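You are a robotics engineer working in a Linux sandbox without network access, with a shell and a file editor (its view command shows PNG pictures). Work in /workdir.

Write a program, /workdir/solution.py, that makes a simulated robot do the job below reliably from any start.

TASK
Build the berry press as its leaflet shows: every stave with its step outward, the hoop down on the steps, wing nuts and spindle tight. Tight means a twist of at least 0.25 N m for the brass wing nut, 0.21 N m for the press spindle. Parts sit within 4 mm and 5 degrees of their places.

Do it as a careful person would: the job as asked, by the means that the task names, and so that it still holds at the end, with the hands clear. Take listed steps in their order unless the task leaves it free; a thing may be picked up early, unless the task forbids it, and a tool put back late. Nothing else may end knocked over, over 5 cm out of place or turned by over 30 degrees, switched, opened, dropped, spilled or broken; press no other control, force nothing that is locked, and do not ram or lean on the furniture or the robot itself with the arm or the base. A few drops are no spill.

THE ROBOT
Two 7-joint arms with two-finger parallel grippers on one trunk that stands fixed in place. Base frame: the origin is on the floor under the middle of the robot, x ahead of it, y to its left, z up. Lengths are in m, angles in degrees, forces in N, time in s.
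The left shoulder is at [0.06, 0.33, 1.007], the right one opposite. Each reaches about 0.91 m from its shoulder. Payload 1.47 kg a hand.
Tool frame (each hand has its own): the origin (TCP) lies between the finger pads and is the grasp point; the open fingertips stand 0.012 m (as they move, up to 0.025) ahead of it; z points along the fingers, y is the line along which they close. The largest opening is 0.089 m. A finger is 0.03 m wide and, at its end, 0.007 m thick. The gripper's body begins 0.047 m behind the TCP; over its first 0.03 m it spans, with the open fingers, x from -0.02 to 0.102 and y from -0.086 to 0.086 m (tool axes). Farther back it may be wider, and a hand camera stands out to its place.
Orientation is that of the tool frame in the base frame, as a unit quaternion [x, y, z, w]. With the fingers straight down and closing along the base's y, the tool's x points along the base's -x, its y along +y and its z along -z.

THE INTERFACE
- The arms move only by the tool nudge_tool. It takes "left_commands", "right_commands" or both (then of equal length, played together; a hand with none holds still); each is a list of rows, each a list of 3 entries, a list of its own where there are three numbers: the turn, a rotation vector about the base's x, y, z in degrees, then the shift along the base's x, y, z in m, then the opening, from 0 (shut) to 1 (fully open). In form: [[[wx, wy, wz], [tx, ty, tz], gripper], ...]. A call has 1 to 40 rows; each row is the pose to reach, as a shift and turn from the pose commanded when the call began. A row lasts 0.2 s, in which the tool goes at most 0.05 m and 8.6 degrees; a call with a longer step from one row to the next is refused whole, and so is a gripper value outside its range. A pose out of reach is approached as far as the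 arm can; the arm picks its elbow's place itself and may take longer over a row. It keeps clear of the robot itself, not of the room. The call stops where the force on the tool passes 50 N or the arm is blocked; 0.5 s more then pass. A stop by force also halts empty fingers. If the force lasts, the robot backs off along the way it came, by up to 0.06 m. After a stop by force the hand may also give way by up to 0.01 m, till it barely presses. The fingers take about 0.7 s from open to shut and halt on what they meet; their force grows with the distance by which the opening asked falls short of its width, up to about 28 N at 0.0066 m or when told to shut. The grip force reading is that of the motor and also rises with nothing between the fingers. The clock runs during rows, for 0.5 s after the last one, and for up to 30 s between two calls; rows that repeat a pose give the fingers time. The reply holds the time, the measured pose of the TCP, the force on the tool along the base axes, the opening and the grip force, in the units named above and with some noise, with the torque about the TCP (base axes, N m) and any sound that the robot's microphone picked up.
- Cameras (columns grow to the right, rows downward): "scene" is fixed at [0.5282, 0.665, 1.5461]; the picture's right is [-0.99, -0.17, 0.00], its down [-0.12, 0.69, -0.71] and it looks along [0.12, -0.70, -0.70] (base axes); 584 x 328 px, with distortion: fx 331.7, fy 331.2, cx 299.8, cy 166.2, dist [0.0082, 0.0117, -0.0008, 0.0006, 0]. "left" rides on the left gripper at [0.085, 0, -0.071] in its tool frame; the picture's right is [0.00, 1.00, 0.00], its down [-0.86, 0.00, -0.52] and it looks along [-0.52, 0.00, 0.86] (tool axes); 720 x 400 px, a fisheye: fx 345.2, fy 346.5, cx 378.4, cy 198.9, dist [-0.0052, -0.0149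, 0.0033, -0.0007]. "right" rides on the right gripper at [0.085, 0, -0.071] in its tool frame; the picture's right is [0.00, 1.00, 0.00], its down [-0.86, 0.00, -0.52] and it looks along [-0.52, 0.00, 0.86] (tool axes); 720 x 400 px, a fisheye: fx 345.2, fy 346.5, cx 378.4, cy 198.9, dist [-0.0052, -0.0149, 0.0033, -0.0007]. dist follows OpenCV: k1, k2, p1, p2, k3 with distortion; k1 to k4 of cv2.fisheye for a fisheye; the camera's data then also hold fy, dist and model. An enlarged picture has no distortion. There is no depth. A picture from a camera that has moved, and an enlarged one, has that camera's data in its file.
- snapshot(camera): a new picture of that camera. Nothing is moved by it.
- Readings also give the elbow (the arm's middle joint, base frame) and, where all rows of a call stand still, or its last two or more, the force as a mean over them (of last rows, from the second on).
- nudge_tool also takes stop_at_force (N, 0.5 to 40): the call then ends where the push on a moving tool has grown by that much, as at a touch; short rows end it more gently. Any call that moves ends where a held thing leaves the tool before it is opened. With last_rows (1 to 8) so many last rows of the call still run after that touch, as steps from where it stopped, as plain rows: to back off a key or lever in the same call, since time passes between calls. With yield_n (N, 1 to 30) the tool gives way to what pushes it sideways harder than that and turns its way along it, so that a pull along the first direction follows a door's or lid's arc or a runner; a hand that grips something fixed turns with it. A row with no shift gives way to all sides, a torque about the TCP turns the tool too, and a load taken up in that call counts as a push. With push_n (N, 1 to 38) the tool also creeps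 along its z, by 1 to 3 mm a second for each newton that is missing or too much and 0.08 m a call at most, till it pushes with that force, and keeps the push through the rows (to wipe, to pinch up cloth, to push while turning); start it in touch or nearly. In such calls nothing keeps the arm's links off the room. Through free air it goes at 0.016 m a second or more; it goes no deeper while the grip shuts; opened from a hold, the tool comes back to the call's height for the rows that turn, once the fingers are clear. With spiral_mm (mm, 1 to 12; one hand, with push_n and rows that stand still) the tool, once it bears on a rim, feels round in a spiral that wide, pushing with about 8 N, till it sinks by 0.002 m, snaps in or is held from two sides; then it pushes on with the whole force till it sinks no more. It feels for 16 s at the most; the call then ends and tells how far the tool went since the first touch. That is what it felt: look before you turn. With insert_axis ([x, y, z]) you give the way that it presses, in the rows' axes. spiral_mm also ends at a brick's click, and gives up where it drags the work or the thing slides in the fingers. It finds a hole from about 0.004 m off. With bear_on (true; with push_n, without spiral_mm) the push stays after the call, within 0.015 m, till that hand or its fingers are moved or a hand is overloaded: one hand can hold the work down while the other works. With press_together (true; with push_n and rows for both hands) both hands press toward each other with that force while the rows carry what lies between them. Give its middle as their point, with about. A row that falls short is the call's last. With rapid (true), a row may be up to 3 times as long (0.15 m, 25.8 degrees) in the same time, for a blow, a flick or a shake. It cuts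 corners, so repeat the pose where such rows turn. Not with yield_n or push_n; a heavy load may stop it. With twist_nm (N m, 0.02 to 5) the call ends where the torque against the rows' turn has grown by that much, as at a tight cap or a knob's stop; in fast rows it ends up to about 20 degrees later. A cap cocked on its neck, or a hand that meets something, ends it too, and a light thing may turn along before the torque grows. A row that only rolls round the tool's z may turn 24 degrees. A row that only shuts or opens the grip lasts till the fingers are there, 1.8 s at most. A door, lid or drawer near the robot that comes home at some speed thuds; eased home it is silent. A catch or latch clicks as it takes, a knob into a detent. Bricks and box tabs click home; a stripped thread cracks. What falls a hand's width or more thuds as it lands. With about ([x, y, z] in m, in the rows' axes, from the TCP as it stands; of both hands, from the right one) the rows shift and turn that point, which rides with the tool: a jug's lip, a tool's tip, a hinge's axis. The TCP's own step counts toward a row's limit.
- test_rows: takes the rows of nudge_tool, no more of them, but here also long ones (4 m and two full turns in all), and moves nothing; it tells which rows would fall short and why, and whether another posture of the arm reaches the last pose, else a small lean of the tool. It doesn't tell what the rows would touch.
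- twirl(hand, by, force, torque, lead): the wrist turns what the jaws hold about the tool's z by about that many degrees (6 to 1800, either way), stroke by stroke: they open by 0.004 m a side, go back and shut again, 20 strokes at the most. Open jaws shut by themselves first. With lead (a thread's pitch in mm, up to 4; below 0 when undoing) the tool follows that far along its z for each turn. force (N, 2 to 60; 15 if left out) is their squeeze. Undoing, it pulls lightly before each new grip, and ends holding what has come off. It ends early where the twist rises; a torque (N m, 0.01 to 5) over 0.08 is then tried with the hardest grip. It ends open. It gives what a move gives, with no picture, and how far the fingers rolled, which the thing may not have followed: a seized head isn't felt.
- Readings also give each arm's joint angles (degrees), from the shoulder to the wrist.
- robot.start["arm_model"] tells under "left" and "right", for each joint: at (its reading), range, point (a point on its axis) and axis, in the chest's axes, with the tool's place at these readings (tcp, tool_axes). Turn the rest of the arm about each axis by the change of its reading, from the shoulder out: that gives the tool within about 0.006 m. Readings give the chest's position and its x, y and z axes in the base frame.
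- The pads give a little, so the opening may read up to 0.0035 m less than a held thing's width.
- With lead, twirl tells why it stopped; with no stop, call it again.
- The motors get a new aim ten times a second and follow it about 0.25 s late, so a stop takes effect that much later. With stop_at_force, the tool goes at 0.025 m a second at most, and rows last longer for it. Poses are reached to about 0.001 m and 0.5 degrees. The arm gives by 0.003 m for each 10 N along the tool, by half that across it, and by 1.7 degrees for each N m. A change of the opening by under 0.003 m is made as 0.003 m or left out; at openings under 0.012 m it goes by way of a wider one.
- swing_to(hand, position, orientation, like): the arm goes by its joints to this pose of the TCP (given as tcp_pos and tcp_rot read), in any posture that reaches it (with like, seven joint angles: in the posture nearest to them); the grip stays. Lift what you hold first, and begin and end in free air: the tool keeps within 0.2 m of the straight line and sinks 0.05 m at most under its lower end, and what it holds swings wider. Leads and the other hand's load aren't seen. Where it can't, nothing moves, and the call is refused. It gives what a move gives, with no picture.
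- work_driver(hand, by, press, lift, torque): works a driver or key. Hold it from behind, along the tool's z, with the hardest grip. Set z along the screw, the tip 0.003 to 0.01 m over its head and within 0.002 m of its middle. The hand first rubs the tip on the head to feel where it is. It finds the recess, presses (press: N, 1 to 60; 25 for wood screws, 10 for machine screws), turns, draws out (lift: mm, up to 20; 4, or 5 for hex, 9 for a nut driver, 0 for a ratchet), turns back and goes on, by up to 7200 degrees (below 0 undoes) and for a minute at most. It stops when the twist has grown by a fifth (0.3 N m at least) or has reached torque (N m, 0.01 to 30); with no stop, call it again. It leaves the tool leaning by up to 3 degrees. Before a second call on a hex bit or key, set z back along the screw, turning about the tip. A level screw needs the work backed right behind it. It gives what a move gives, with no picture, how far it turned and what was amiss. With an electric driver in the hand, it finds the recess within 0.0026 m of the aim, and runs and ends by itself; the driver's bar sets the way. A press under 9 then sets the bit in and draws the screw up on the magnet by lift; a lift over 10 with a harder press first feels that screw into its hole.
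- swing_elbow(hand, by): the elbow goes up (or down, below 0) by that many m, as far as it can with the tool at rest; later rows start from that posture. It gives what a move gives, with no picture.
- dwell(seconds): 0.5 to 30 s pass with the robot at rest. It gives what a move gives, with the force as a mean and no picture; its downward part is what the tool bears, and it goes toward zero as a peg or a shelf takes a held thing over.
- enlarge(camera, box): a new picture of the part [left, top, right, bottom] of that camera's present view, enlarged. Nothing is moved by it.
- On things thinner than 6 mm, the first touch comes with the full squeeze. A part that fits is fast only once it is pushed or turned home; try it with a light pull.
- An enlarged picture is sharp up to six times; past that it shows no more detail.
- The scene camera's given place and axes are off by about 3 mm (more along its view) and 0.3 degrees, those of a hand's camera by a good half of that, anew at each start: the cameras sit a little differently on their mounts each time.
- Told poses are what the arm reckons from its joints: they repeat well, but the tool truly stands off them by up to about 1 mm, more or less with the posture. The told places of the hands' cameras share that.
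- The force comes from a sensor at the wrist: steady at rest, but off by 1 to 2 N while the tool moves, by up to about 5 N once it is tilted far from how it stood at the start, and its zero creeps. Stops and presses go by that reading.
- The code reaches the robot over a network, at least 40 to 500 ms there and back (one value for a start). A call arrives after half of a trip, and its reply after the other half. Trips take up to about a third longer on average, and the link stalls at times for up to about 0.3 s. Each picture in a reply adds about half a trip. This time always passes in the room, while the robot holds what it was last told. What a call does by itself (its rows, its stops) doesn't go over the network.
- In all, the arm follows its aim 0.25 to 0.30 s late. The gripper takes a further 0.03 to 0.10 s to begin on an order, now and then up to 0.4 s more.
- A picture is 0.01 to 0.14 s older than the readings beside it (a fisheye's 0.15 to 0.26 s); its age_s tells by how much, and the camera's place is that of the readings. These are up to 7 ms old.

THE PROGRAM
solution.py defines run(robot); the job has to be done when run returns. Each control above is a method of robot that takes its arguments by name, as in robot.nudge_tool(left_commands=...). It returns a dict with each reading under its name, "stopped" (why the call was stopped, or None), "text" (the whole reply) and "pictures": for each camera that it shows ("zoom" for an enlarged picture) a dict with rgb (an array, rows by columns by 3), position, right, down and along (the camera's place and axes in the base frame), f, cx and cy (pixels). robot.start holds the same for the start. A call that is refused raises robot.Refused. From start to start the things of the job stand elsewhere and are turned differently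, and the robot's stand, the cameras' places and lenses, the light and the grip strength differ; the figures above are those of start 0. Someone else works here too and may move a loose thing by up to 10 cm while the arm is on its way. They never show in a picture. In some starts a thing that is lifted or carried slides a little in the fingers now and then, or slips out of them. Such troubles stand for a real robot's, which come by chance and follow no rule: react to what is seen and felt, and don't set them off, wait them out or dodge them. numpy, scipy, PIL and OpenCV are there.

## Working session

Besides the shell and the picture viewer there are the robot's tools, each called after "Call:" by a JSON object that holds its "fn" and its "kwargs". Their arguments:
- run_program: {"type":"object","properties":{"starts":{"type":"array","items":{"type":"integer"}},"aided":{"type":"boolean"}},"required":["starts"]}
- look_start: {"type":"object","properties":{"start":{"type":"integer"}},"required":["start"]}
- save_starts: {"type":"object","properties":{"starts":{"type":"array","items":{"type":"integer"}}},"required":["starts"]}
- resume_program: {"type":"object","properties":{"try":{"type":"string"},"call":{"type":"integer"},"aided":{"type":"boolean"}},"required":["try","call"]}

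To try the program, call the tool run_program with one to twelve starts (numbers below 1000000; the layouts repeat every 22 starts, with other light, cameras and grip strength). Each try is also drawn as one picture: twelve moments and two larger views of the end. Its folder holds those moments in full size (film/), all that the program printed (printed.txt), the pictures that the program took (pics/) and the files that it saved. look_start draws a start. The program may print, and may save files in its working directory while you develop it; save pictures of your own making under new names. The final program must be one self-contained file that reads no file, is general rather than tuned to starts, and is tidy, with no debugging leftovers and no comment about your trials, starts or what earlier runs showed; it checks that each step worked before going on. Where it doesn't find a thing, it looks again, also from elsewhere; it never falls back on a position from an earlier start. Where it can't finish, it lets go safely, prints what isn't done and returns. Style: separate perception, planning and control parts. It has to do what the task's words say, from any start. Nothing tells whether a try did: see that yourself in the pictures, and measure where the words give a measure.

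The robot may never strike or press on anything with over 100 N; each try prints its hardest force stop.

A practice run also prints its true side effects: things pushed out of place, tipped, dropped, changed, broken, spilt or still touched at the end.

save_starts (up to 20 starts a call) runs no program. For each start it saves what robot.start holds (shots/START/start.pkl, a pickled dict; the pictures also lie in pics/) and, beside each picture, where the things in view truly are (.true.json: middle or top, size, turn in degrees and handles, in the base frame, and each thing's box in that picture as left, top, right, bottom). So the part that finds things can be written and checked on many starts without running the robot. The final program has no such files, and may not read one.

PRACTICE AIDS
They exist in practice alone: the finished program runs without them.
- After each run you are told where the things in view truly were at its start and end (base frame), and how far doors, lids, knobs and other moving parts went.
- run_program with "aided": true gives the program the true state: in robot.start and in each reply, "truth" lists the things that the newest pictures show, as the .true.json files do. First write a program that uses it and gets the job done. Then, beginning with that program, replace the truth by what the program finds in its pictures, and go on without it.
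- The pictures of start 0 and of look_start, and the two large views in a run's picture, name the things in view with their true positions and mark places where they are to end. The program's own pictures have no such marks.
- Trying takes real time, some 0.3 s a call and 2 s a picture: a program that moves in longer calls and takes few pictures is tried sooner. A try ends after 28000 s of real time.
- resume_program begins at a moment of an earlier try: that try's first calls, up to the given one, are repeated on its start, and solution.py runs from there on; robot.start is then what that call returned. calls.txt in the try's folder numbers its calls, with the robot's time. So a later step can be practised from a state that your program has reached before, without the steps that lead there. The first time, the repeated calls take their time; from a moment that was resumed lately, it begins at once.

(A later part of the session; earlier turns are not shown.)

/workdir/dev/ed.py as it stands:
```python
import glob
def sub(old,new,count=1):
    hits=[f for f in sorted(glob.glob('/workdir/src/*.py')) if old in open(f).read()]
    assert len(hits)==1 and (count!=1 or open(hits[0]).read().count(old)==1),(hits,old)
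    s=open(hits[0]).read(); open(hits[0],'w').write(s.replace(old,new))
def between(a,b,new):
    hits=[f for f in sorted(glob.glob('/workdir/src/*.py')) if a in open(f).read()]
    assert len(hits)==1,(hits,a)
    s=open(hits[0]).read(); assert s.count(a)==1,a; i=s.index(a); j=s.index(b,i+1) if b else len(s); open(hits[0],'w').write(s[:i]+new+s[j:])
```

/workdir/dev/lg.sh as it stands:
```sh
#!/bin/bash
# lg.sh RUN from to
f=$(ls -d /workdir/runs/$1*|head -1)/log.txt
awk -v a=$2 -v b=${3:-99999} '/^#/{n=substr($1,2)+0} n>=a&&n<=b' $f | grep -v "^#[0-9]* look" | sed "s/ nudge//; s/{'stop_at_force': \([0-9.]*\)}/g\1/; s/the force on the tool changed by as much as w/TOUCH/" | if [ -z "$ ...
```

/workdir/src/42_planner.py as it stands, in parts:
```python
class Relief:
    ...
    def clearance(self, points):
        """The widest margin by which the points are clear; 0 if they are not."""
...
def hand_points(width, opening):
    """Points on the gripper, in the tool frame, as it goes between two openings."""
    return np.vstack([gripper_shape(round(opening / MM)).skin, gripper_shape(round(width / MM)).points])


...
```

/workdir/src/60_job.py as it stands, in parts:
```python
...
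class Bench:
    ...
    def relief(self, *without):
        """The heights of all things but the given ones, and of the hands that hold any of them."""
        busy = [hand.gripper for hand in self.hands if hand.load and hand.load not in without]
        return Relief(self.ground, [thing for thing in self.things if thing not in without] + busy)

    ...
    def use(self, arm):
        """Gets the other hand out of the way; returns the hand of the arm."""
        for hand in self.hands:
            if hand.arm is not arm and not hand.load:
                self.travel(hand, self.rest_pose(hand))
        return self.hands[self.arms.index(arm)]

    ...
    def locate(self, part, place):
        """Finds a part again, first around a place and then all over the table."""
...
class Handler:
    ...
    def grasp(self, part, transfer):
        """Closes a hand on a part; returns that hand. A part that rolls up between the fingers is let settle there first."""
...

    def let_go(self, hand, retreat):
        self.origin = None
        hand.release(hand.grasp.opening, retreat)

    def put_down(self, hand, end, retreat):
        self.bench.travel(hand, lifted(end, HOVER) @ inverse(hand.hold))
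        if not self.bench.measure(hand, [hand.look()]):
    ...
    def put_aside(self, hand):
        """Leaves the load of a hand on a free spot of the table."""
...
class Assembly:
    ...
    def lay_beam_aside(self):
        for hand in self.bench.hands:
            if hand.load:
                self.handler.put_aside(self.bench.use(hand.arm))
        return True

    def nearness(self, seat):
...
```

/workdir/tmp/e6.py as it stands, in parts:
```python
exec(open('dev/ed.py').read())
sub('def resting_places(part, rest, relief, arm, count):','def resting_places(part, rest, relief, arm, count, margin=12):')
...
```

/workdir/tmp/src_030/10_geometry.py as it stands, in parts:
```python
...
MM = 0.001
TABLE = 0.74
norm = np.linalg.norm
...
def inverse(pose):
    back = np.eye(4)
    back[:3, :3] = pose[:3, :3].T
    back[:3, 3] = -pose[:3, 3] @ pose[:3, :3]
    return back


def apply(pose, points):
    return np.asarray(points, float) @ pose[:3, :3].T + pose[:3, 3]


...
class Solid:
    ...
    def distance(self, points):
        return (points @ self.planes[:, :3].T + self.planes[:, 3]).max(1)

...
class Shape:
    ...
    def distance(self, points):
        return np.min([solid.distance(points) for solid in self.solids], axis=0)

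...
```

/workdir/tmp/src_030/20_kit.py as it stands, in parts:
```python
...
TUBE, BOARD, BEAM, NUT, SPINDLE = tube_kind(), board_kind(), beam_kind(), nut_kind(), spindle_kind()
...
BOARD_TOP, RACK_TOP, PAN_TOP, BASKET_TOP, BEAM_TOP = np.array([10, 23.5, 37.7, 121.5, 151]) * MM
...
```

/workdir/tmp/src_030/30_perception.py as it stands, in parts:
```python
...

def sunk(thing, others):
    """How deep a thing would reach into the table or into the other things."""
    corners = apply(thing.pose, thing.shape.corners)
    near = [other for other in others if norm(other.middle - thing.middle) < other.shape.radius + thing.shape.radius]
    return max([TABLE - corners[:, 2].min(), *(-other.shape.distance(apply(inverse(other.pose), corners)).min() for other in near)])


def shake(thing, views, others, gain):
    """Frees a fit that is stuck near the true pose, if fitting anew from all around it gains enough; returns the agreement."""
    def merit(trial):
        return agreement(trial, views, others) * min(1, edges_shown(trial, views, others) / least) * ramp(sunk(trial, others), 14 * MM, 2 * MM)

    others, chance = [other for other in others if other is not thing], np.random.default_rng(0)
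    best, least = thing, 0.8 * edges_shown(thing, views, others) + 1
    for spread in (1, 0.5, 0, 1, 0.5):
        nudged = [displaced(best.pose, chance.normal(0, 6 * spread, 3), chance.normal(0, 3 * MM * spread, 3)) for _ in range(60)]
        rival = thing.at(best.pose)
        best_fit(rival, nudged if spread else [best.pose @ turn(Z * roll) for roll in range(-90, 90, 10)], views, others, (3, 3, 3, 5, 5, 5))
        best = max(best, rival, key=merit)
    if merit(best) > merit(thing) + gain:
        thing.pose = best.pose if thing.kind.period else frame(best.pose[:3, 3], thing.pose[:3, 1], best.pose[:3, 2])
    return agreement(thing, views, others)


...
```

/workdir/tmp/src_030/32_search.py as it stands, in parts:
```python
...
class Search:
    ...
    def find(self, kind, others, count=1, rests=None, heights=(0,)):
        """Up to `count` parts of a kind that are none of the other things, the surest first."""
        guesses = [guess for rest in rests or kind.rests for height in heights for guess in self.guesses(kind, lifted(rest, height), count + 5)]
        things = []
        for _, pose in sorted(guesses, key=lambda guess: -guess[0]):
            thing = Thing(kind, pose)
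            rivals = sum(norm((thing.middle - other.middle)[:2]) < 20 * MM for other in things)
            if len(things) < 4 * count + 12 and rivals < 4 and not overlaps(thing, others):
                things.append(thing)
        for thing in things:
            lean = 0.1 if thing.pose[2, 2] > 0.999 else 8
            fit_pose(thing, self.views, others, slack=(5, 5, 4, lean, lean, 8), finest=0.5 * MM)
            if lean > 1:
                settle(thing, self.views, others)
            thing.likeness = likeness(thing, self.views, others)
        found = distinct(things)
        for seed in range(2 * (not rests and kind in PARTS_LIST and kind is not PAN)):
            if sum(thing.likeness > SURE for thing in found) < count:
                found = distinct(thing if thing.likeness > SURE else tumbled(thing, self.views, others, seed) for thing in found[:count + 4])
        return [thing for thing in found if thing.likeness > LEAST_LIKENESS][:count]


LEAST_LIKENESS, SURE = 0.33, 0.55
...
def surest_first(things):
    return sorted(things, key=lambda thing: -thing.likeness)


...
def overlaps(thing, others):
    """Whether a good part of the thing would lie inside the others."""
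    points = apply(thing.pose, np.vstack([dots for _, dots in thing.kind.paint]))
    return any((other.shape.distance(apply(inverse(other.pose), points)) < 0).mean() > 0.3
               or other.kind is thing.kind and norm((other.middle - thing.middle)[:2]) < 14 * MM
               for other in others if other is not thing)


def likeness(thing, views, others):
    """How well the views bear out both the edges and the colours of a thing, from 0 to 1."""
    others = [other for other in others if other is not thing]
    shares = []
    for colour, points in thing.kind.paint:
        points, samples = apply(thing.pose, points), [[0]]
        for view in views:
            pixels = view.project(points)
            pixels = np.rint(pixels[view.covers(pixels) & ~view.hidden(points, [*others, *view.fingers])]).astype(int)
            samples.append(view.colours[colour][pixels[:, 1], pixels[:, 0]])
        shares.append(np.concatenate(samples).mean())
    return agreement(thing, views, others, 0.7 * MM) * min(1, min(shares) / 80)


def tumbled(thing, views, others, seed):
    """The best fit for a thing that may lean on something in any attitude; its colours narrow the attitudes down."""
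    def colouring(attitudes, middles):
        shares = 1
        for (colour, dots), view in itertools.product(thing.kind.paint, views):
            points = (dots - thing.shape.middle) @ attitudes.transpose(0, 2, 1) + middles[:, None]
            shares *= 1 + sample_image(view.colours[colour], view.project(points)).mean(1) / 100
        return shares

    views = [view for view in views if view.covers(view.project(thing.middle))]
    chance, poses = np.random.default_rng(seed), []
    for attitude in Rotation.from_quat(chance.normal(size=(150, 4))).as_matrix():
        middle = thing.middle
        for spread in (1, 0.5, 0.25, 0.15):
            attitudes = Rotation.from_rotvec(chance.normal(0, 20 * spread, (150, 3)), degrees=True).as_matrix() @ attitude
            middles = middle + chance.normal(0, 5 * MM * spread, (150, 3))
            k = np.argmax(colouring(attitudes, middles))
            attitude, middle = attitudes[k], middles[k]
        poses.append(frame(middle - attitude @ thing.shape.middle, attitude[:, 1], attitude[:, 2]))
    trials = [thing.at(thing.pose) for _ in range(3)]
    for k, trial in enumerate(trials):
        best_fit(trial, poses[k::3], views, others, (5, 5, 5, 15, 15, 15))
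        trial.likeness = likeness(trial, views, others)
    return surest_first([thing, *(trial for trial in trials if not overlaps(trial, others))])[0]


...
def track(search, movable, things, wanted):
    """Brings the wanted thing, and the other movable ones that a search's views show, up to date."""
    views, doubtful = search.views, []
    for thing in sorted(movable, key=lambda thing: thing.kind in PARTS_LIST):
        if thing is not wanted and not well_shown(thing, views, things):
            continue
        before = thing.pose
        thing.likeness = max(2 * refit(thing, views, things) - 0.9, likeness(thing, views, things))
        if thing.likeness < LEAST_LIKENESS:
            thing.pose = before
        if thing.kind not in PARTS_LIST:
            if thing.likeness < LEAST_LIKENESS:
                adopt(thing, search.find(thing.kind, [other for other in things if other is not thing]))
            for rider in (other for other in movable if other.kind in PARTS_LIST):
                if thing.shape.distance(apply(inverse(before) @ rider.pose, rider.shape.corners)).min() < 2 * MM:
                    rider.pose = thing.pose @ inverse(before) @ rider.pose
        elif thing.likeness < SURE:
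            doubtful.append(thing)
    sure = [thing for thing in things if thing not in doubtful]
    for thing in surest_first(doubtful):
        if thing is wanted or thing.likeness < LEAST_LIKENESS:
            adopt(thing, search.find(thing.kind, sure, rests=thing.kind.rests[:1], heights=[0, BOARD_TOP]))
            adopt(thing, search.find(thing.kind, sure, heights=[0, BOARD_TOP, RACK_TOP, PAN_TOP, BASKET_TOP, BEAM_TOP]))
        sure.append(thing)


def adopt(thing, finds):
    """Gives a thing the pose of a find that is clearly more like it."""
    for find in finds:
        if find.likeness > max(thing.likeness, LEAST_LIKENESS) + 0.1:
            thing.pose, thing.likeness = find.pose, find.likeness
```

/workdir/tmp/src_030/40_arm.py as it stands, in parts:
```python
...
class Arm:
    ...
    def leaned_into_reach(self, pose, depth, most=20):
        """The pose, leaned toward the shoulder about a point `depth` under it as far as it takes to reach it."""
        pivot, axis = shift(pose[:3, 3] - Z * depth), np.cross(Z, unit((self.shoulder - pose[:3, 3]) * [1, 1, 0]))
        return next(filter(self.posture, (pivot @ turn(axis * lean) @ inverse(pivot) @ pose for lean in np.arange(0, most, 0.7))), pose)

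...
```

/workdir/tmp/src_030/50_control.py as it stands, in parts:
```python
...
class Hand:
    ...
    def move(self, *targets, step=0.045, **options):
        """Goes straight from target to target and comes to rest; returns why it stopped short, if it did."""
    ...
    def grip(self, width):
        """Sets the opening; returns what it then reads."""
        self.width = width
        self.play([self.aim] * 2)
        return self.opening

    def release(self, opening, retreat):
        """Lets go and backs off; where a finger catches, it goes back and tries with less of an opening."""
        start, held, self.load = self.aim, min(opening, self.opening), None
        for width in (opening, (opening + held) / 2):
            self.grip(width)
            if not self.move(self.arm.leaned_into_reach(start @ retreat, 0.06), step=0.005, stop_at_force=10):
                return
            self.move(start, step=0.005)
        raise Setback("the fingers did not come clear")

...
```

```bash
cd /workdir && dev/lg.sh 030_start134 468 530 | cut -c1-185
```

```text
    refit spindle (555.0 -335.6 764.1 y-21.0 t84.3) moved -1.3 0.0 3.0 rot -2.0 0.6 1.9 score 0.76 0.75 0.76 
#469 t1078 r 2  (561.6 -318.8 841.9 y70.2 t11.4) F 0.6 -0.5 0.2 w28.1 j7 -83  
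#470 t1082 r 14 g7 (561.7 -318.3 782.0 y70.2 t11.4) F 0.6 -0.3 0.3 w28.1 j7 -86  
#471 t1083 r 2  (561.8 -318.4 782.2 y70.2 t11.3) F 0.3 -0.1 0.7 w13.3 j7 -86  
#472 t1085 r 6  (561.9 -319.1 821.8 y70.2 t11.4) F 0.8 -0.1 -2.1 w13.3 j7 -84  
#473 t1091 r 25  (585.1 55.9 989.1 y141.7 t72.8) F 0.2 -0.7 -1.6 w13.3 j7 -60  
    register pan (601.3 43.3 740.4 y-61.6 t0.0) moved 0.6 0.6 0.2 rot 0.0 0.0 0.0 score 0.72  TRUTH d -0.0 0.8 0.9 dyaw -0.6 tilt 0
    align pan moved -0.1 -0.8 -0.6 rot 0.02 0.02 0.11 score 0.72
    held spindle (602.9 41.8 1005.7 y-143.6 t4.0) moved 0.7 -0.5 0.2 rot 1.9 3.3 -2.2 score 0.90 0.91 0.90 
#476 t1094 r 6  (583.5 56.0 987.5 y142.9 t76.7) F -0.1 -0.9 -1.6 w13.3 j7 -57  
    register pan (601.3 43.2 740.4 y-61.6 t0.0) moved -0.1 -0.1 0.0 rot 0.0 0.0 0.0 score 0.75  TRUTH d -0.1 0.7 0.9 dyaw -0.6 tilt 0
    align pan moved -0.1 -0.7 -0.6 rot 0.03 0.02 0.11 score 0.72
    held spindle (601.1 43.2 1005.5 y-141.2 t0.5) moved 0.2 0.0 -0.2 rot 0.2 0.2 -0.0 score 0.88 0.92 0.87 
#479 t1096 r 2  (583.5 56.0 987.3 y142.9 t76.7) F -0.3 -1.0 -1.6 w13.3 j7 -57  
#480 t1100 r 16 g5 (584.2 55.7 927.4 y142.9 t76.7) F 0.2 -1.0 -1.2 w13.3 j7 -52  
#481 t1102 r 2  (584.3 55.7 927.1 y143.1 t76.6) F 0.6 -0.5 -1.0 w27.7 j7 -52  
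#482 t1103 r 13 g10 (579.9 58.3 928.3 y142.4 t77.0) F 2.4 -1.2 -1.1 w28.1 j7 -52  TOUCH
#483 t1104 r 2  (582.3 58.4 926.8 y140.1 t76.8) F -1.5 0.0 0.0 w28.1 j7 -51 e -1.5 2.2 -0.5 
#484 t1106 r 2  (582.7 57.9 926.7 y140.2 t76.5) F -2.5 0.3 0.8 w22.6 j7 -51  
#485 t1107 r 13 g10 (580.9 59.0 929.4 y139.3 t76.7) F 1.0 -1.9 -0.4 w21.8 j7 -51  TOUCH
#486 t1108 r 2  (581.4 58.5 927.4 y141.8 t77.0) F -1.9 1.4 2.2 w21.8 j7 -51 e -2.4 2.3 0.1 
!! PRINT 486 Setback: the fingers did not come clear.
#487 t1114 r 39  (543.0 -180.5 1059.6 y71.3 t45.1) F 0.1 -0.3 0.5 w20.3 j7 -12  the held thing left the tool; the commanded p
   TEXT heard: thud
!! PRINT 487 Setback: the hand was held up on its way.
#488 t1119 r 18  (499.9 -419.8 1060.0 y-13.2 t38.5) F 0.6 0.0 0.5 w20.3 j7 -21  
   TEXT heard: thud
#489 t1123 l 16  (486.0 -17.5 1051.1 y0.2 t41.9) F 0.1 -0.6 0.0 w88.9 j7 66  
#491 t1126 l 10  (593.2 113.4 1052.8 y0.3 t35.0) F 0.2 -0.4 0.0 w88.9 j7 40  
    register pan (601.4 43.4 739.3 y-61.4 t0.0) moved 0.1 0.2 -1.1 rot 0.0 0.0 0.2 score 0.77  TRUTH d 0.0 0.9 -0.2 dyaw -0.4 tilt 0
    seated spindle (601.7 43.6 952.4 y78.8 t0.1) moved 0.4 0.1 56.1 rot 0.0 0.2 140.2 score 0.35 0.24 0.46 
    TRACK spindle * (496.6 -5.1 980.5 y-35.0 t11.7) moved -110.5 -46.1 35.7 like 0.58 
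#493 t1148 l 14  (540.9 51.9 1102.2 y-34.4 t4.8) F 0.0 -0.3 -0.4 w60.1 j7 7  
#495 t1150 l 7  (500.6 -6.1 1071.3 y-34.3 t5.0) F 0.1 0.0 -0.5 w60.1 j7 14  
    refit spindle (502.7 -0.2 976.0 y-4.5 t9.3) moved 7.2 1.6 -4.6 rot -1.0 -2.4 30.6 score 0.53 0.34 0.68 
#497 t1155 l 6  (506.1 0.9 1072.4 y-3.9 t4.9) F 0.4 -0.4 -0.3 w37.8 j7 41  
#498 t1159 l 14 g7 (506.3 0.8 1007.6 y-4.0 t4.9) F 0.0 0.0 0.0 w37.8 j7 41  
#499 t1160 l 2  (506.3 0.8 1007.6 y-4.0 t4.9) F 0.0 -0.1 0.0 w0.0 j7 41  
#500 t1161 l 2  (506.2 0.8 1007.7 y-4.0 t4.9) F 0.1 -0.1 0.0 w3.9 j7 41  
#501 t1163 l 2  (506.2 0.8 1007.7 y-4.0 t4.9) F 0.1 -0.2 0.3 w37.8 j7 41  
#502 t1166 l 13 g10 (506.4 0.9 1067.7 y-4.0 t4.9) F 0.3 -0.3 -0.4 w37.8 j7 41  
!! PRINT 502 Setback: the fingers did not get round the spindle.
#503 t1170 l 16  (500.0 420.3 1060.3 y13.1 t38.0) F 0.0 0.0 -0.1 w37.8 j7 -38  
#504 t1174 r 18  (449.5 58.5 1050.1 y0.1 t44.7) F 0.6 0.1 0.4 w88.9 j7 79  
#506 t1177 r 9  (501.2 -71.9 1050.9 y0.0 t41.5) F 0.3 -0.5 0.5 w88.9 j7 52  
    register pan (600.9 43.4 739.7 y-61.4 t0.0) moved -0.2 0.3 -0.5 rot 0.0 0.0 0.0 score 0.76  TRUTH d -0.4 0.9 0.2 dyaw -0.4 tilt 0
    seated spindle (601.0 43.0 915.2 y-59.6 t0.1) moved 0.1 -0.4 18.5 rot 0.1 0.1 1.8 score 0.31 0.34 0.28 
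    TRACK spindle * (496.6 -5.1 980.5 y-35.0 t11.7) moved 0.0 0.0 0.0 like 0.00 
#508 t1206 r 14  (500.4 -420.2 1059.8 y-13.3 t38.4) F 1.0 -0.1 0.7 w88.9 j7 -25  
#509 t1208 l 10  (653.6 359.9 1055.4 y0.3 t30.9) F 0.3 -0.3 0.0 w88.5 j7 -4  
#511 t1211 l 10  (520.4 269.8 1051.2 y0.6 t39.8) F 0.1 -0.5 0.1 w88.5 j7 -4  
#513 t1214 l 10  (654.0 150.0 1055.4 y0.6 t31.1) F 0.3 -0.2 -0.2 w88.5 j7 39  
#515 t1217 l 10  (520.1 49.8 1050.7 y0.4 t39.9) F 0.1 -0.2 -0.1 w88.5 j7 45  
#517 t1221 l 15  (499.8 419.9 1060.1 y13.5 t38.4) F 0.0 -0.3 -0.3 w88.5 j7 -32  
#518 t1224 r 10  (520.6 -440.0 1051.3 y0.1 t40.0) F 0.7 -0.4 0.4 w88.9 j7 -17  
#520 t1226 r 9  (653.9 -359.4 1055.0 y0.3 t31.1) F 0.5 -0.8 0.2 w88.9 j7 -6  
#522 t1230 r 10  (520.5 -219.9 1050.6 y-0.4 t39.9) F 0.5 -0.1 0.4 w88.9 j7 31  
#524 t1232 r 10  (653.8 -120.1 1054.9 y-0.2 t31.1) F 0.6 -0.6 0.4 w88.9 j7 35  
    TRACK spindle * (529.7 34.9 975.2 y133.7 t0.0) moved 38.6 38.2 -5.8 like 0.58 
#526 t1266 r 14  (500.1 -420.0 1060.8 y-13.3 t38.4) F 0.6 -0.3 0.4 w88.9 j7 -31  
#527 t1270 l 15  (529.6 34.7 1067.1 y-45.8 t0.3) F -0.2 -0.1 -0.1 w60.5 j7 -11  
    refit spindle (528.8 34.4 975.2 y133.3 t0.0) moved -0.8 -0.5 0.0 rot -0.0 0.0 -0.4 score 0.47  
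!! PRINT 528 Setback: the spindle is not where it was.
#529 t1274 l 15  (449.6 -25.7 1050.1 y0.2 t44.8) F 0.0 -0.4 0.3 w88.5 j7 82  
```

```bash
cd /workdir && cat dev/ov.py | head -12; ls runs/030_start134/o4[6-9]*; python dev/ov.py 030_start134 0.6 468 478
```

```text
import cv2,numpy as np,sys,glob
# ov.py RUN scale n1 n2 ... : overlays of a run in a grid, 2 tiles wide (or COLS)
import os
R=glob.glob('/workdir/runs/'+sys.argv[1]+'*')[0]; s=float(sys.argv[2]); T=[]
for n in sys.argv[3:]:
    for f in sorted(glob.glob(R+'/o%s*.jpg'%n)):
        im=cv2.imread(f)
        for k in range(im.shape[1]//720):
            t=im[:,k*720:k*720+720].copy(); cv2.putText(t,f.split('/')[-1][1:-4],(8,30),0,1,(255,255,0),2); T.append(t)
c=int(os.environ.get('COLS',3))
while len(T)%c: T.append(T[0]*0)
cv2.imwrite('/workdir/tmp/m.png',cv2.resize(np.vstack([np.hstack(T[i:i+c]) for i in range(0,len(T),c)]),None,fx=s,fy=s,interpolation=cv2.INTER_AREA))
runs/030_start134/o463_register.jpg
runs/030_start134/o464_seated.jpg
runs/030_start134/o468_refit.jpg
runs/030_start134/o474_register.jpg
runs/030_start134/o475_held.jpg
runs/030_start134/o477_register.jpg
runs/030_start134/o478_held.jpg
runs/030_start134/o492_register.jpg
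runs/030_start134/o492_seated.jpg
runs/030_start134/o492_track.jpg
runs/030_start134/o496_refit.jpg
```

```bash
cd /workdir && dev/lg.sh 030_start145 400 420 | cut -c1-185; dev/lg.sh 030_start145 480 520 | grep -v "w88" | cut -c1-185; grep FOUND runs/030_start145/log.txt
```

```text
    register pan (610.6 31.3 740.4 y-63.6 t0.0) moved 0.1 0.2 0.1 rot 0.0 0.0 0.0 score 0.91  TRUTH d 1.1 0.0 0.9 dyaw -0.6 tilt 0
    align pan moved 1.9 -0.7 -0.6 rot -0.03 -0.03 0.13 score 0.65
    seated wing nut (560.2 131.6 891.5 y17.7 t0.1) moved -0.1 -0.1 -7.8 rot -0.1 0.0 161.2 score 0.82 0.95 0.69 
== SAVE 401 tighten wing nut 1 real 1301 cpu 123
#402 t888 l 15  (499.6 419.5 1060.0 y13.4 t38.3) F 0.5 0.4 -0.4 w56.0 j7 -33  
#403 t893 r 20  (722.7 -353.9 828.4 y37.8 t0.1) F -0.5 0.2 -0.1 w60.1 j7 -52  
    refit wing nut (723.0 -353.7 740.0 y37.2 t0.0) moved -0.2 0.6 0.0 rot -0.0 0.0 -0.6 score 0.98  
#405 t894 r 2  (722.7 -353.9 828.7 y37.3 t0.1) F -0.8 0.3 -0.2 w34.1 j7 -52  
#406 t898 r 14 g7 (722.9 -353.4 768.2 y37.3 t0.1) F -0.6 0.0 0.0 w34.1 j7 -53  
#407 t899 r 2  (723.0 -353.5 768.2 y37.3 t0.1) F -0.3 -0.2 0.1 w20.0 j7 -53  
#408 t900 r 6  (723.5 -353.6 804.7 y37.3 t0.2) F -0.8 0.3 -0.2 w0.0 j7 -52  the held thing left the tool; the commanded p
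!! PRINT 408 Setback: the wing nut slipped out of the fingers.
#409 t905 r 18  (594.4 -294.1 1053.5 y0.0 t35.2) F -0.6 -0.3 0.5 w88.8 j7 20  
#411 t908 r 10  (707.3 -423.7 1055.2 y-0.1 t31.1) F -0.6 0.0 0.3 w88.8 j7 -27  
    TRACK wing nut * (724.8 -360.3 739.0 y44.7 t0.0) moved 1.6 -6.0 -0.9 like 0.70 
#413 t918 r 19  (725.0 -360.5 827.2 y44.6 t0.2) F -0.4 0.1 -0.1 w60.1 j7 -61  
    refit wing nut (724.0 -359.1 739.9 y44.6 t0.0) moved -0.8 1.2 0.9 rot 0.0 0.0 -0.1 score 0.98  
#415 t920 r 2  (723.7 -358.7 828.6 y44.6 t0.2) F -0.6 0.1 -0.3 w34.1 j7 -60  
#416 t923 r 14 g7 (723.8 -358.8 768.8 y44.7 t0.2) F -0.7 0.0 -0.2 w34.1 j7 -62  
#417 t924 r 2  (723.7 -358.8 768.8 y44.7 t0.2) F -0.9 0.1 -0.2 w20.0 j7 -62  
#418 t926 r 6  (723.8 -359.2 808.5 y44.6 t0.2) F -0.6 0.2 -0.5 w20.0 j7 -61  
#419 t930 r 16  (660.7 -68.0 965.0 y16.4 t0.1) F -0.6 0.0 -0.4 w20.0 j7 -4  
    register pan (611.0 30.9 739.8 y-63.4 t0.0) moved 0.4 -0.4 -0.6 rot 0.0 0.0 0.1 score 0.89  TRUTH d 1.5 -0.4 0.3 dyaw -0.4 tilt 0
    align pan moved -1.5 -0.5 -0.1 rot -0.08 0.10 -0.02 score 0.77
    seated wing nut (661.0 -69.2 891.3 y-3.5 t0.0) moved -0.0 -0.8 -8.1 rot -0.1 0.2 159.4 score 0.79 0.88 0.71 
== SAVE 480 tighten wing nut 2 real 1586 cpu 138
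#481 t1052 r 32  (499.5 -420.1 1060.5 y-12.8 t38.4) F -1.0 0.7 0.4 w56.0 j7 -38  
#482 t1056 l 18  (734.1 90.0 1011.2 y74.3 t44.5) F 0.2 0.7 0.0 w60.1 j7 68  
#484 t1059 l 7  (804.7 90.9 981.6 y74.2 t44.5) F 0.5 0.7 0.1 w60.1 j7 73  
    refit spindle (812.1 67.7 907.9 y-167.0 t79.4) moved -1.2 0.5 7.0 rot -5.4 -24.3 -11.1 score 0.26 0.14 0.39 
!! PRINT 485 Setback: the spindle is not where it was.
    TRACK spindle * (869.1 131.1 980.6 y-91.5 t11.3) moved 58.9 95.3 56.8 like 0.47 
#490 t1102 l 29  (781.7 171.2 1018.6 y-162.3 t63.7) F 0.9 0.8 -0.6 w60.1 j7 -81  
#492 t1105 l 7  (807.5 105.3 987.7 y-162.3 t63.7) F 0.9 0.9 -0.6 w60.1 j7 -84  
    refit spindle (865.1 127.8 977.7 y-72.4 t2.1) moved -9.0 -7.5 -3.5 rot -9.7 9.2 19.5 score 0.37 0.52 0.22 
!! PRINT 493 Setback: the spindle is not where it was.
    TRACK spindle * (1006.8 186.2 924.2 y84.9 t45.3) moved 115.6 62.6 -8.0 like 0.46 
    TRACK spindle * (506.0 -434.3 972.8 y-98.4 t20.6) moved -489.7 -639.1 1.4 like 0.63 
#515 t1195 r 18  (444.1 -413.2 1093.8 y80.4 t14.3) F -0.5 0.0 -0.3 w60.1 j7 -92  
#517 t1198 r 7  (512.6 -428.0 1062.7 y80.8 t14.4) F -0.5 0.0 0.0 w60.1 j7 -82  
    refit spindle (482.9 -437.9 975.6 y158.3 t34.7) moved -31.0 -3.8 6.1 rot -35.7 -13.9 -87.0 score 0.51 0.36 0.67 
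!! PRINT 518 Setback: the spindle needs another grasp.
#519 t1207 r 19  (507.6 -358.6 1093.1 y-14.5 t26.1) F -0.3 -0.2 -0.2 w60.1 j7 24  
FOUND [('pan', '(776.4 88.8 740.7 y-88.4 t0.0)', 0.71), ('hoop', '(757.8 365.9 739.7 y-1.0 t0.0)', 0.74), ('plate', '(753.0 -151.8 741.1 y0.6 t0.0)', 0.64), ('beam', '(607.9 83.5 740.6 y93.4 t0.0)', 0.7), ('rack', '(588.9 330.6 740.7 y164.7 t0.0)', 0.77), ('rack', '(590.7 -161.5 739.3 y0.7 t0.0)', 0.62), ('board', '(692.9 -283.4 741.1 y-0.4 t0.1)', 0.75), ('tube', '(732.9 -283.5 750.8 y-12.1 t0.0)', 0.75), ('tube', '(678.1 -283.1 750.4 y-8.3 t0.0)', 0.74), ('spindle', '(851.5 -328.8 752.5 y-41.5 t88.2)', 0.52), ('wing nut', '(723.9 -354.5 739.8 y36.8 t0.0)', 0.77), ('wing nut', '(591.7 -355.3 738.0 y109.6 t0.0)', 0.76)] staves 0.78 0.73 0.72 0.85 0.79 0.80 0.82 0.79 0.71 0.77 0.72 0.67
```

```bash
cd /workdir && grep -ho "'spindle', '([^)]*)', [0-9.]*" runs/0{23,25,27,28,30}*/log.txt | awk '{print $6,$7}' | tr '\n' ' '; grep "TRACK" runs/030_start145/log.txt | head -4; ls runs/030_start145/*track*; COLS=4 python dev/ov.py 030_start134 0.6 468 478 492_track 525
```

```text
t85.5)', 0.68 t87.2)', 0.5 t87.7)', 0.55 t87.4)', 0.47 t79.0)', 0.69 t89.6)', 0.47 t85.5)', 0.61 t78.5)', 0.62 t85.5)', 0.61 t83.3)',  t78.4)', 0.66 t85.5)', 0.56 t85.5)', 0.56 t85.5)', 0.57 t84.4)', 0.5 t85.5)', 0.57 t85.5)', 0.59 t88.3)', 0.53 t85.5)', 0.58 t85.5)', 0.66 t85.5)',  t78.0)', 0.67 t78.1)', 0.63 t81.5)', 0.53 t85.5)', 0.64 t85.1)', 0.52 t84.7)',  t81.3)', 0.51 t85.5)', 0.59 t85.5)', 0.61 t85.6)', 0.56 t84.6)', 0.5 t79.2)', 0.63 t85.3)', 0.52 t85.5)', 0.5 t85.5)', 0.6 t81.6)', 0.53 t86.3)', 0.51 t87.0)', 0.57 t87.1)', 0.51 t88.8)', 0.55 t87.9)', 0.54 t85.5)', 0.61 t88.2)', 0.52 t85.5)', 0.62     TRACK pan * (611.9 30.3 739.9 y-62.7 t0.0) moved -1.8 8.2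 -2.4 like 0.87 TRUTH d 1.4 -0.1 0.4 dyaw 0.3 tilt 0
    TRACK spindle  (811.0 65.9 904.7 y-133.8 t71.5) moved -55.5 346.1 144.0 like 0.52 
    TRACK wing nut * (724.8 -360.3 739.0 y44.7 t0.0) moved 1.6 -6.0 -0.9 like 0.70 
    TRACK spindle * (869.1 131.1 980.6 y-91.5 t11.3) moved 58.9 95.3 56.8 like 0.47 
runs/030_start145/o047_track.jpg
runs/030_start145/o412_track.jpg
runs/030_start145/o489_track.jpg
runs/030_start145/o497_track.jpg
runs/030_start145/o514_track.jpg
runs/030_start145/o532_track.jpg
runs/030_start145/o550_track.jpg
runs/030_start145/o558_track.jpg
runs/030_start145/o576_track.jpg
runs/030_start145/o584_track.jpg
runs/030_start145/o596_track.jpg
runs/030_start145/o621_track.jpg
runs/030_start145/o635_track.jpg
runs/030_start145/o653_track.jpg
runs/030_start145/o669_track.jpg
```

```bash
cd /workdir && cp tmp/m.png tmp/m1.png; COLS=4 python dev/ov.py 030_start145 0.6 047 412; python -c "
import cv2,numpy as np
a=cv2.imread('tmp/m1.png');b=cv2.imread('tmp/m.png');a[432:,864:]=b[:,:864];cv2.imwrite('tmp/m.png',a)"
```

```text
(no output)
```

View /workdir/tmp/m.png

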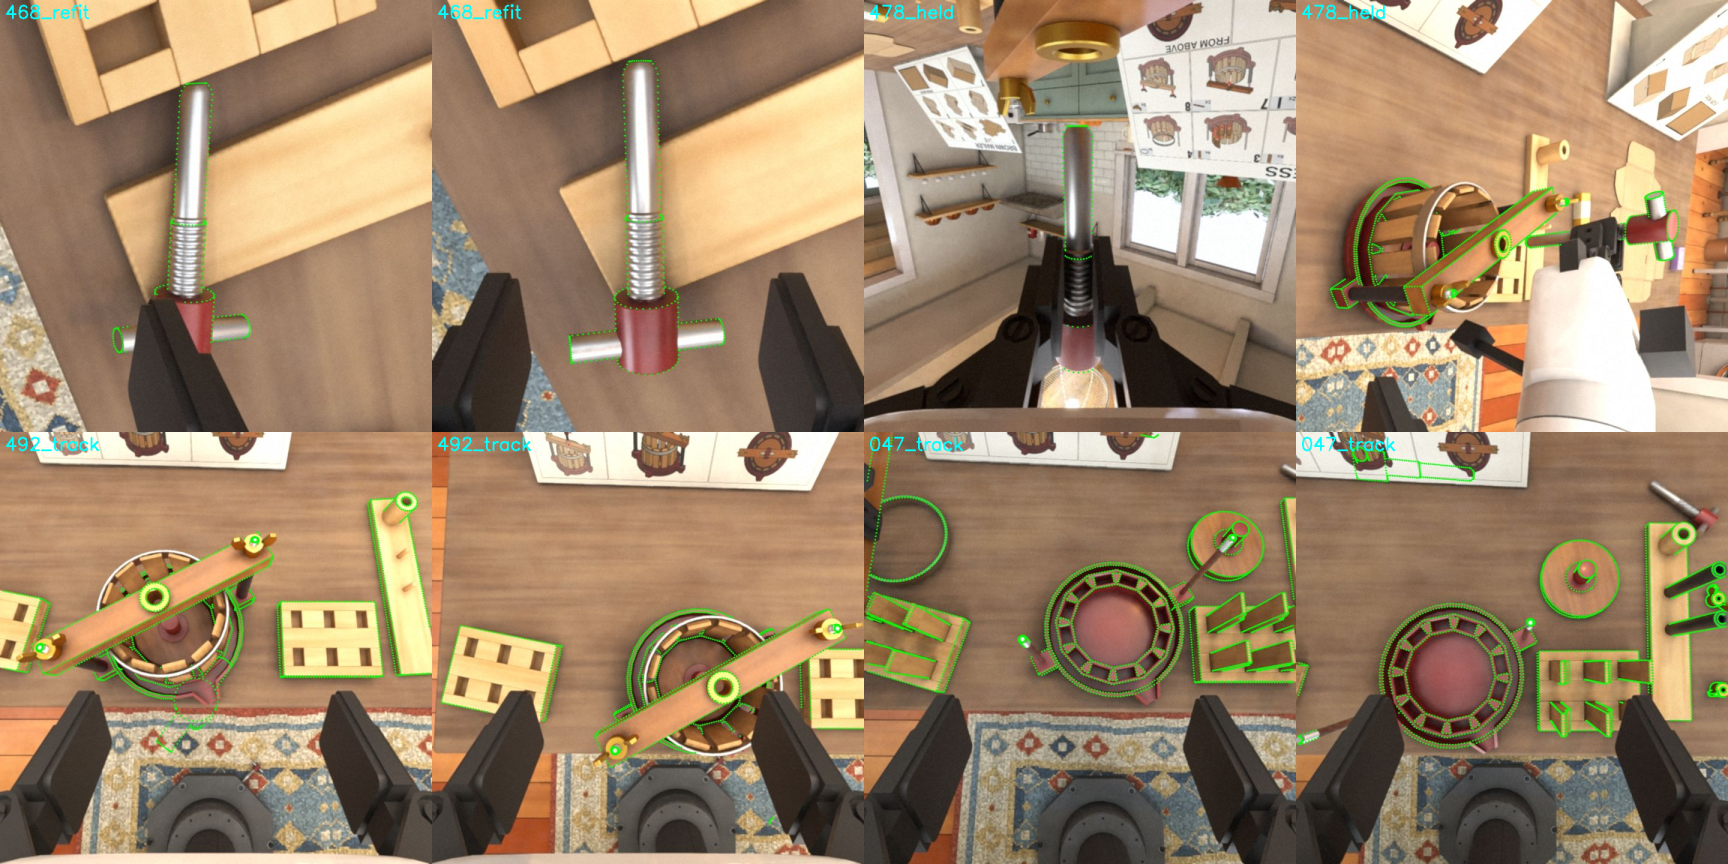

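```bash
cd /workdir && for r in runs/0{27,28,30}*; do n=$(grep -n "held spindle" $r/log.txt | tail -1 | cut -d: -f1); [ -n "$n" ] && echo "${r##*/} $(sed -n ${n}p $r/log.txt | cut -c18-50) $(sed -n $((n+1))p $r/log.txt | grep -o '([^)]*)') $(sed -n "$((n+2)),$((n+4))p" $r/log.txt | sed 's/.*F \S* \S* \(\S*\) M.* \(w[0-9.]*\) j7 \S* *\(.\{0,9\}\).*/\1 \2 \3/' | tr '\n' '|')"; done; grep -h "come clear" runs/0[23]*/log.txt | wc -l;  grep -h -A1 "stop_at_force': 10}.*the force on" runs/0{23,25,27,28,30}*/log.txt | cut -c1-140
```

```text
027_start104 (607.2 -84.9 1005.3 y-142.9 t0.8) (600.0 -71.8 989.1 y118.0 t75.0) -2.1 w13.1 |-2.2 w27.6 |0.0 w27.6 |
027_start108 (601.3 41.8 1005.0 y56.6 t1.3) mo (586.8 50.8 990.8 y146.6 t66.0) -1.6 w13.7 |-1.6 w27.8 |0.4 w28.1 |
027_start125 (608.0 -46.2 1004.6 y-133.1 t0.5) (594.7 -28.8 988.5 y-53.6 t56.5) -1.8 w13.1 |-1.1 w27.5 |0.2 w27.5 |
027_start132 (600.4 -43.9 1005.0 y-12.1 t0.4)  (602.8 -60.0 988.3 y-82.8 t54.4) -3.3 w13.1 |-2.5 w27.5 |-1.6 w27.5 |
027_start154 (610.5 -45.8 1004.7 y23.8 t0.3) m (601.4 -31.1 989.6 y-54.8 t51.3) -1.9 w13.1 |-0.9 w27.5 |0.4 w27.5 |
027_start89 (605.4 -40.9 1005.2 y-15.4 t1.5)  (598.8 -65.5 986.3 y-103.5 t85.1) -1.6 w13.5 the force|6.5 w0.0 |   TEXT the right tool went since the first touch: [-0.0093, -0.0075, -0.0004]|
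027_start90 (605.9 42.7 1005.1 y133.5 t1.4) m (604.6 15.4 985.4 y-93.7 t83.3) -2.0 w13.2 |-1.8 w20.8 |-0.1 w20.8 |
027_start91 (603.7 19.3 1003.1 y-98.7 t0.4) m (583.1 28.0 987.5 y-19.6 t74.9) -2.7 w13.3 |-2.0 w27.6 |-0.5 w27.6 |
027_start99 (609.3 46.2 1004.1 y-106.0 t0.2)  (589.7 57.4 988.3 y151.8 t75.2) -3.3 w13.3 |-3.4 w27.5 |-1.7 w28.1 |
028_start111 (604.7 -47.0 1005.0 y-2.0 t0.1) m (605.3 -74.5 988.9 y-87.8 t51.2) 0.9 w13.6 |1.9 w28.0 |2.6 w28.0 |
028_start112 (611.4 41.1 1005.4 y-118.5 t2.7)  (587.1 44.2 985.3 y175.2 t81.8) -0.9 w13.2 |-0.9 w20.8 |1.3 w20.8 |
028_start114 (601.0 66.5 1005.1 y59.7 t0.5) mo (584.8 81.9 988.6 y-41.9 t60.6) -3.7 w13.2 |-3.5 w27.5 |-1.7 w27.5 |
028_start116 (607.2 64.6 1000.7 y-138.3 t0.7)  (592.9 72.5 984.7 y-33.1 t70.0) -1.3 w13.3 |-1.3 w27.6 |0.8 w27.6 |
028_start117 (608.0 67.7 1005.4 y37.8 t0.2) mo (594.6 76.7 990.8 y142.3 t67.1) -3.9 w13.2 |-3.2 w27.6 |-1.8 w27.6 |
028_start118 (613.7 55.1 1006.5 y-101.9 t0.7)  (592.5 53.2 985.0 y168.7 t82.6) 0.5 w13.3 the force|-1.4 w13.3 it sank a|   TEXT the right tool went since the first touch: [-0.0018, -0.0057, -0.0058]|
028_start119 (604.1 -43.6 1004.9 y10.8 t0.5) m (604.2 -63.4 988.5 y90.0 t75.0) -2.6 w13.3 |-2.9 w27.6 |-0.7 w27.6 |
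028_start120 (602.1 -62.6 1004.9 y23.2 t1.3) m (602.6 -82.7 987.5 y-83.2 t76.1) -0.7 w13.2 |-0.6 w27.7 |-0.3 w27.7 |
030_start133 (603.3 -41.0 1006.3 y7.3 t1.3) mo (600.4 -63.8 988.5 y-93.5 t76.2) -1.1 w13.3 |-2.0 w27.5 |0.2 w27.5 |
030_start134 (601.1 43.2 1005.5 y-141.2 t0.5)  (583.5 56.0 987.3 y142.9 t76.7) -1.2 w13.3 |-1.0 w27.7 |-1.1 w28.1 the force|
030_start137 (605.0 47.5 1006.2 y-124.0 t0.6)  (585.5 54.9 989.2 y159.4 t75.2) -2.7 w13.2 |-2.6 w27.6 |-0.7 w27.6 |
030_start138 (605.2 61.4 1005.6 y61.4 t1.3) mo (588.0 66.5 990.7 y164.7 t68.3) -1.9 w13.2 |-1.8 w27.6 |0.0 w27.6 |
030_start140 (611.7 52.3 1003.1 y-122.7 t2.1)  (589.4 57.0 985.3 y167.5 t86.7) -3.6 w13.2 |-3.8 w27.6 |-1.4 w27.6 |
030_start144 (605.5 44.7 1004.8 y-119.5 t1.1)  (588.2 59.0 989.0 y-40.9 t58.6) -2.3 w13.1 |-2.0 w27.5 |-0.2 w27.5 |
030_start146 (605.3 -0.5 1005.6 y13.3 t0.2) mo (613.2 -19.6 989.0 y115.4 t60.1) -2.7 w13.3 |-2.4 w28.1 |-0.6 w28.1 |
1
#482 t1103 nudge r 13 {'stop_at_force': 10} (579.9 58.3 928.3 y142.4 t77.0) F 2.4 -1.2 -1.1 M 0.17 0.06 -0.07 w28.1 j7 -52  the force on the
#483 t1104 nudge r 2  (582.3 58.4 926.8 y140.1 t76.8) F -1.5 0.0 0.0 M 0.23 0.11 0.10 w28.1 j7 -51 e -1.5 2.2 -0.5 
--
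#485 t1107 nudge r 13 {'stop_at_force': 10} (580.9 59.0 929.4 y139.3 t76.7) F 1.0 -1.9 -0.4 M 0.21 0.14 0.10 w21.8 j7 -51  the force on the 
#486 t1108 nudge r 2  (581.4 58.5 927.4 y141.8 t77.0) F -1.9 1.4 2.2 M 0.08 0.05 0.03 w21.8 j7 -51 e -2.4 2.3 0.1 
```

```bash
cd /workdir && cat > tmp/e7.py <<'EOF'
exec(open('dev/ed.py').read())
sub('''            self.grip(width)
            if not self.move(self.arm.leaned_into_reach(start @ retreat, 0.06), step=0.005, stop_at_force=10):
                return
            self.move(start, step=0.005)
        raise''','''            if self.grip(width) > width + 1.5 * MM and width < opening:
                break
            if not self.move(self.arm.leaned_into_reach(start @ retreat, 0.06), step=0.005, stop_at_force=10):
                return
            self.move(start, step=0.005)
        self.grip(opening)
        raise''')
sub('''    def let_go(self, hand, retreat):
        self.origin = None
        hand.release(hand.grasp.opening, retreat)
''','''    def let_go(self, hand, retreat):
        """Lets go of a load; of the spindle widely where there is room, lest its bar come down on the fingers."""
        self.origin, wide = None, 0.07
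        roomy = hand.load and hand.load.kind is SPINDLE and self.bench.relief(hand.load).clearance(apply(hand.pose, hand_points(wide, wide)))
        hand.release(wide if roomy else hand.grasp.opening, retreat)
''')
between('def sunk(thing, others):','def shake(','''def sunk(thing, others):
    """How deep a thing would reach into the table or into the other things; below 0, how far it would be from them."""
    points = apply(thing.pose, np.vstack([thing.shape.corners, thing.shape.skin[::10]]))
    near = [other for other in others if other is not thing and norm(other.middle - thing.middle) < other.shape.radius + thing.shape.radius]
    return max([TABLE - points[:, 2].min(), *(-other.shape.distance(apply(inverse(other.pose), points)).min() for other in near)])


''')
sub('''rivals < 4 and not overlaps(thing, others):''','''rivals < 4 and can_lie(thing, others):''')
sub('''for trial in trials if not overlaps(trial, others))''','''for trial in trials if can_lie(trial, others))''')
sub('''def likeness(thing, views, others):''','''def can_lie(thing, others):
    """Whether a thing would be neither inside the others nor up in the air."""
    return not overlaps(thing, others) and sunk(thing, others) > -11 * MM


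def likeness(thing, views, others):''')
between('''    for thing in surest_first(doubtful):''',None,'''    for thing in surest_first(doubtful):
        if thing is wanted or thing.likeness < LEAST_LIKENESS:
            least = LEAST_LIKENESS + 0.1 if thing is wanted else SURE
            adopt(thing, search.find(thing.kind, sure, rests=thing.kind.rests[:1], heights=[0, BOARD_TOP]), least)
            adopt(thing, search.find(thing.kind, sure, heights=[0, BOARD_TOP, RACK_TOP, PAN_TOP, BASKET_TOP, BEAM_TOP]), least)
        sure.append(thing)


def adopt(thing, finds, least):
    """Gives a thing the pose of a find that is clearly more like it."""
    for find in finds:
        if find.likeness > max(thing.likeness + 0.1, least):
            thing.pose, thing.likeness = find.pose, find.likeness


''')
sub('''[other for other in things if other is not thing]))
            for rider''','''[other for other in things if other is not thing]), LEAST_LIKENESS + 0.1)
            for rider''')
sub('''                self.handler.put_aside(self.bench.use(hand.arm))
''','''                self.handler.put_aside(self.bench.use(hand.arm))
                self.bench.locate(self.handler.part, self.handler.part.middle)
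''')
EOF
python tmp/e7.py; dev/lg.sh 030_start146 256 296 | grep -v "w88" | cut -c1-175
```

```text
#256 t540 r 13 g10 (549.4 -44.6 903.1 y-51.6 t0.3) F 0.5 0.3 -0.2 w28.1 j7 77  
    register pan (603.3 -2.2 740.0 y-66.9 t0.0) moved -0.3 -0.0 -0.3 rot 0.0 0.0 -0.0 score 0.91  TRUTH d -0.4 -0.9 0.5 dyaw 0.1 tilt 0
    align pan moved 2.0 -0.0 -0.1 rot -0.02 -0.13 0.09 score 0.82
    seated stave (548.8 -44.9 755.7 y128.0 t0.1) moved -0.4 -0.1 -0.2 rot -0.2 0.1 -0.3 score 0.96 0.97 0.95 TRUTH d -1.2 -0.8 -0.8 dyaw 0.0 tilt 0
== SAVE 258 install stave 7 real 777 cpu 71
#259 t546 r 18  (499.8 -419.9 1059.5 y-13.1 t38.3) F 0.7 -0.1 -0.3 w28.1 j7 -16  
#260 t552 l 24  (716.8 222.3 827.1 y-72.8 t0.0) F 0.0 0.1 0.0 w60.0 j7 -61  
    refit hoop (786.6 243.5 740.1 y-12.6 t0.2) moved -0.4 0.1 0.6 rot -0.0 0.0 -0.0 score 0.02  TRUTH d -54.4 36.6 0.1 dyaw -0.0 tilt 0
!! PRINT 261 Setback: the hoop is not where it was.
    TRACK hoop * (844.0 207.6 746.5 y6.1 t0.0) moved 57.1 -35.9 7.0 like 0.73 TRUTH d 1.0 1.6 6.5 dyaw 0.0 tilt 0
#266 t567 l 22  (781.9 168.3 837.1 y-54.2 t15.0) F 0.0 0.6 0.3 w60.0 j7 -46  
    refit hoop (843.2 205.2 746.3 y6.1 t0.0) moved -0.8 -2.3 -0.2 rot -0.0 0.0 0.0 score 0.65  TRUTH d 0.2 -0.8 6.3 dyaw 0.0 tilt 0
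#268 t568 l 2  (781.2 166.0 837.3 y-54.2 t15.0) F 0.1 0.5 0.0 w17.5 j7 -45  
#269 t572 l 14 g7 (780.9 165.7 777.6 y-54.1 t15.1) F 0.1 0.4 0.2 w17.5 j7 -46  
#270 t573 l 2  (781.1 166.6 777.7 y-54.1 t15.1) F 0.1 -0.1 0.5 w2.3 j7 -46  
#271 t575 l 6  (780.8 166.2 817.7 y-54.1 t15.1) F 0.1 0.4 -1.1 w3.0 j7 -46  
#272 t576 l 15  (781.0 166.2 926.7 y-54.1 t15.2) F 0.2 0.6 0.2 w0.0 j7 -44  the held thing left the tool; the commanded p
!! PRINT 272 Setback: the hoop slipped out of the fingers.
    TRACK hoop * (823.5 192.4 743.3 y0.1 t0.0) moved -20.5 -15.2 -3.1 like 0.78 TRUTH d 1.5 -0.6 3.3 dyaw 0.0 tilt 0
#277 t592 l 28  (750.0 194.9 834.1 y-90.3 t7.6) F -0.1 0.3 -0.2 w59.7 j7 -78  
    refit hoop (821.1 191.9 743.2 y0.1 t0.0) moved -2.5 -0.4 -0.1 rot -0.0 0.0 0.0 score 0.61  TRUTH d -0.9 -1.1 3.2 dyaw -0.0 tilt 0
#279 t593 l 2  (748.0 194.4 834.6 y-89.8 t7.6) F 0.0 0.4 0.0 w17.9 j7 -78  
#280 t597 l 14 g7 (748.5 194.3 774.6 y-89.8 t7.6) F -0.1 0.3 -0.1 w17.9 j7 -78  
#281 t598 l 2  (748.4 194.3 774.8 y-90.3 t7.6) F -0.7 0.6 0.4 w4.6 j7 -79  
#282 t600 l 6  (747.9 194.0 814.9 y-90.3 t7.6) F -0.2 0.4 -1.5 w5.3 j7 -78  
#283 t601 l 15  (747.8 194.5 926.2 y-90.3 t7.6) F 0.0 0.3 -0.2 w0.0 j7 -78  the held thing left the tool; the commanded p
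!! PRINT 283 Setback: the hoop slipped out of the fingers.
    TRACK hoop * (791.8 213.4 740.9 y0.6 t0.0) moved -31.7 21.0 -2.4 like 0.89 TRUTH d 1.8 -0.6 0.9 dyaw -0.0 tilt 0
#288 t618 l 22  (727.8 249.2 832.5 y60.6 t0.1) F 0.0 0.2 -0.2 w60.4 j7 65  
    refit hoop (790.6 214.9 740.9 y0.5 t0.0) moved -1.2 1.5 -0.0 rot 0.0 -0.0 -0.0 score 0.92  TRUTH d 0.6 0.9 0.9 dyaw 0.0 tilt 0
#290 t619 l 2  (726.8 251.1 832.6 y60.5 t0.1) F 0.2 0.2 -0.3 w18.2 j7 65  
#291 t622 l 14 g7 (726.9 251.2 772.5 y60.5 t0.1) F 0.0 0.0 -0.1 w18.2 j7 64  
#292 t624 l 2  (726.8 251.3 772.6 y60.6 t0.1) F -0.1 0.1 0.1 w4.6 j7 64  
#293 t626 l 6  (727.1 251.7 812.4 y60.5 t0.0) F 0.2 0.2 -2.0 w4.6 j7 65  
#294 t630 l 17  (612.0 70.0 926.3 y-6.8 t0.0) F 0.1 0.3 -1.9 w4.9 j7 21  
    register pan (604.8 -2.1 740.0 y-66.7 t0.0) moved 1.5 0.1 -0.0 rot 0.0 0.0 0.2 score 0.90  TRUTH d 1.1 -0.9 0.5 dyaw 0.3 tilt 0
    align pan moved 0.0 0.7 -0.4 rot 0.03 0.05 -0.08 score 0.77
    held hoop (604.2 -0.6 885.2 y83.3 t5.1) moved 1.2 1.3 -9.4 rot 5.1 -0.1 0.1 score 0.79 0.94 0.73 TRUTH d 0.2 0.7 -1.8 dyaw -0.0 tilt 5
```

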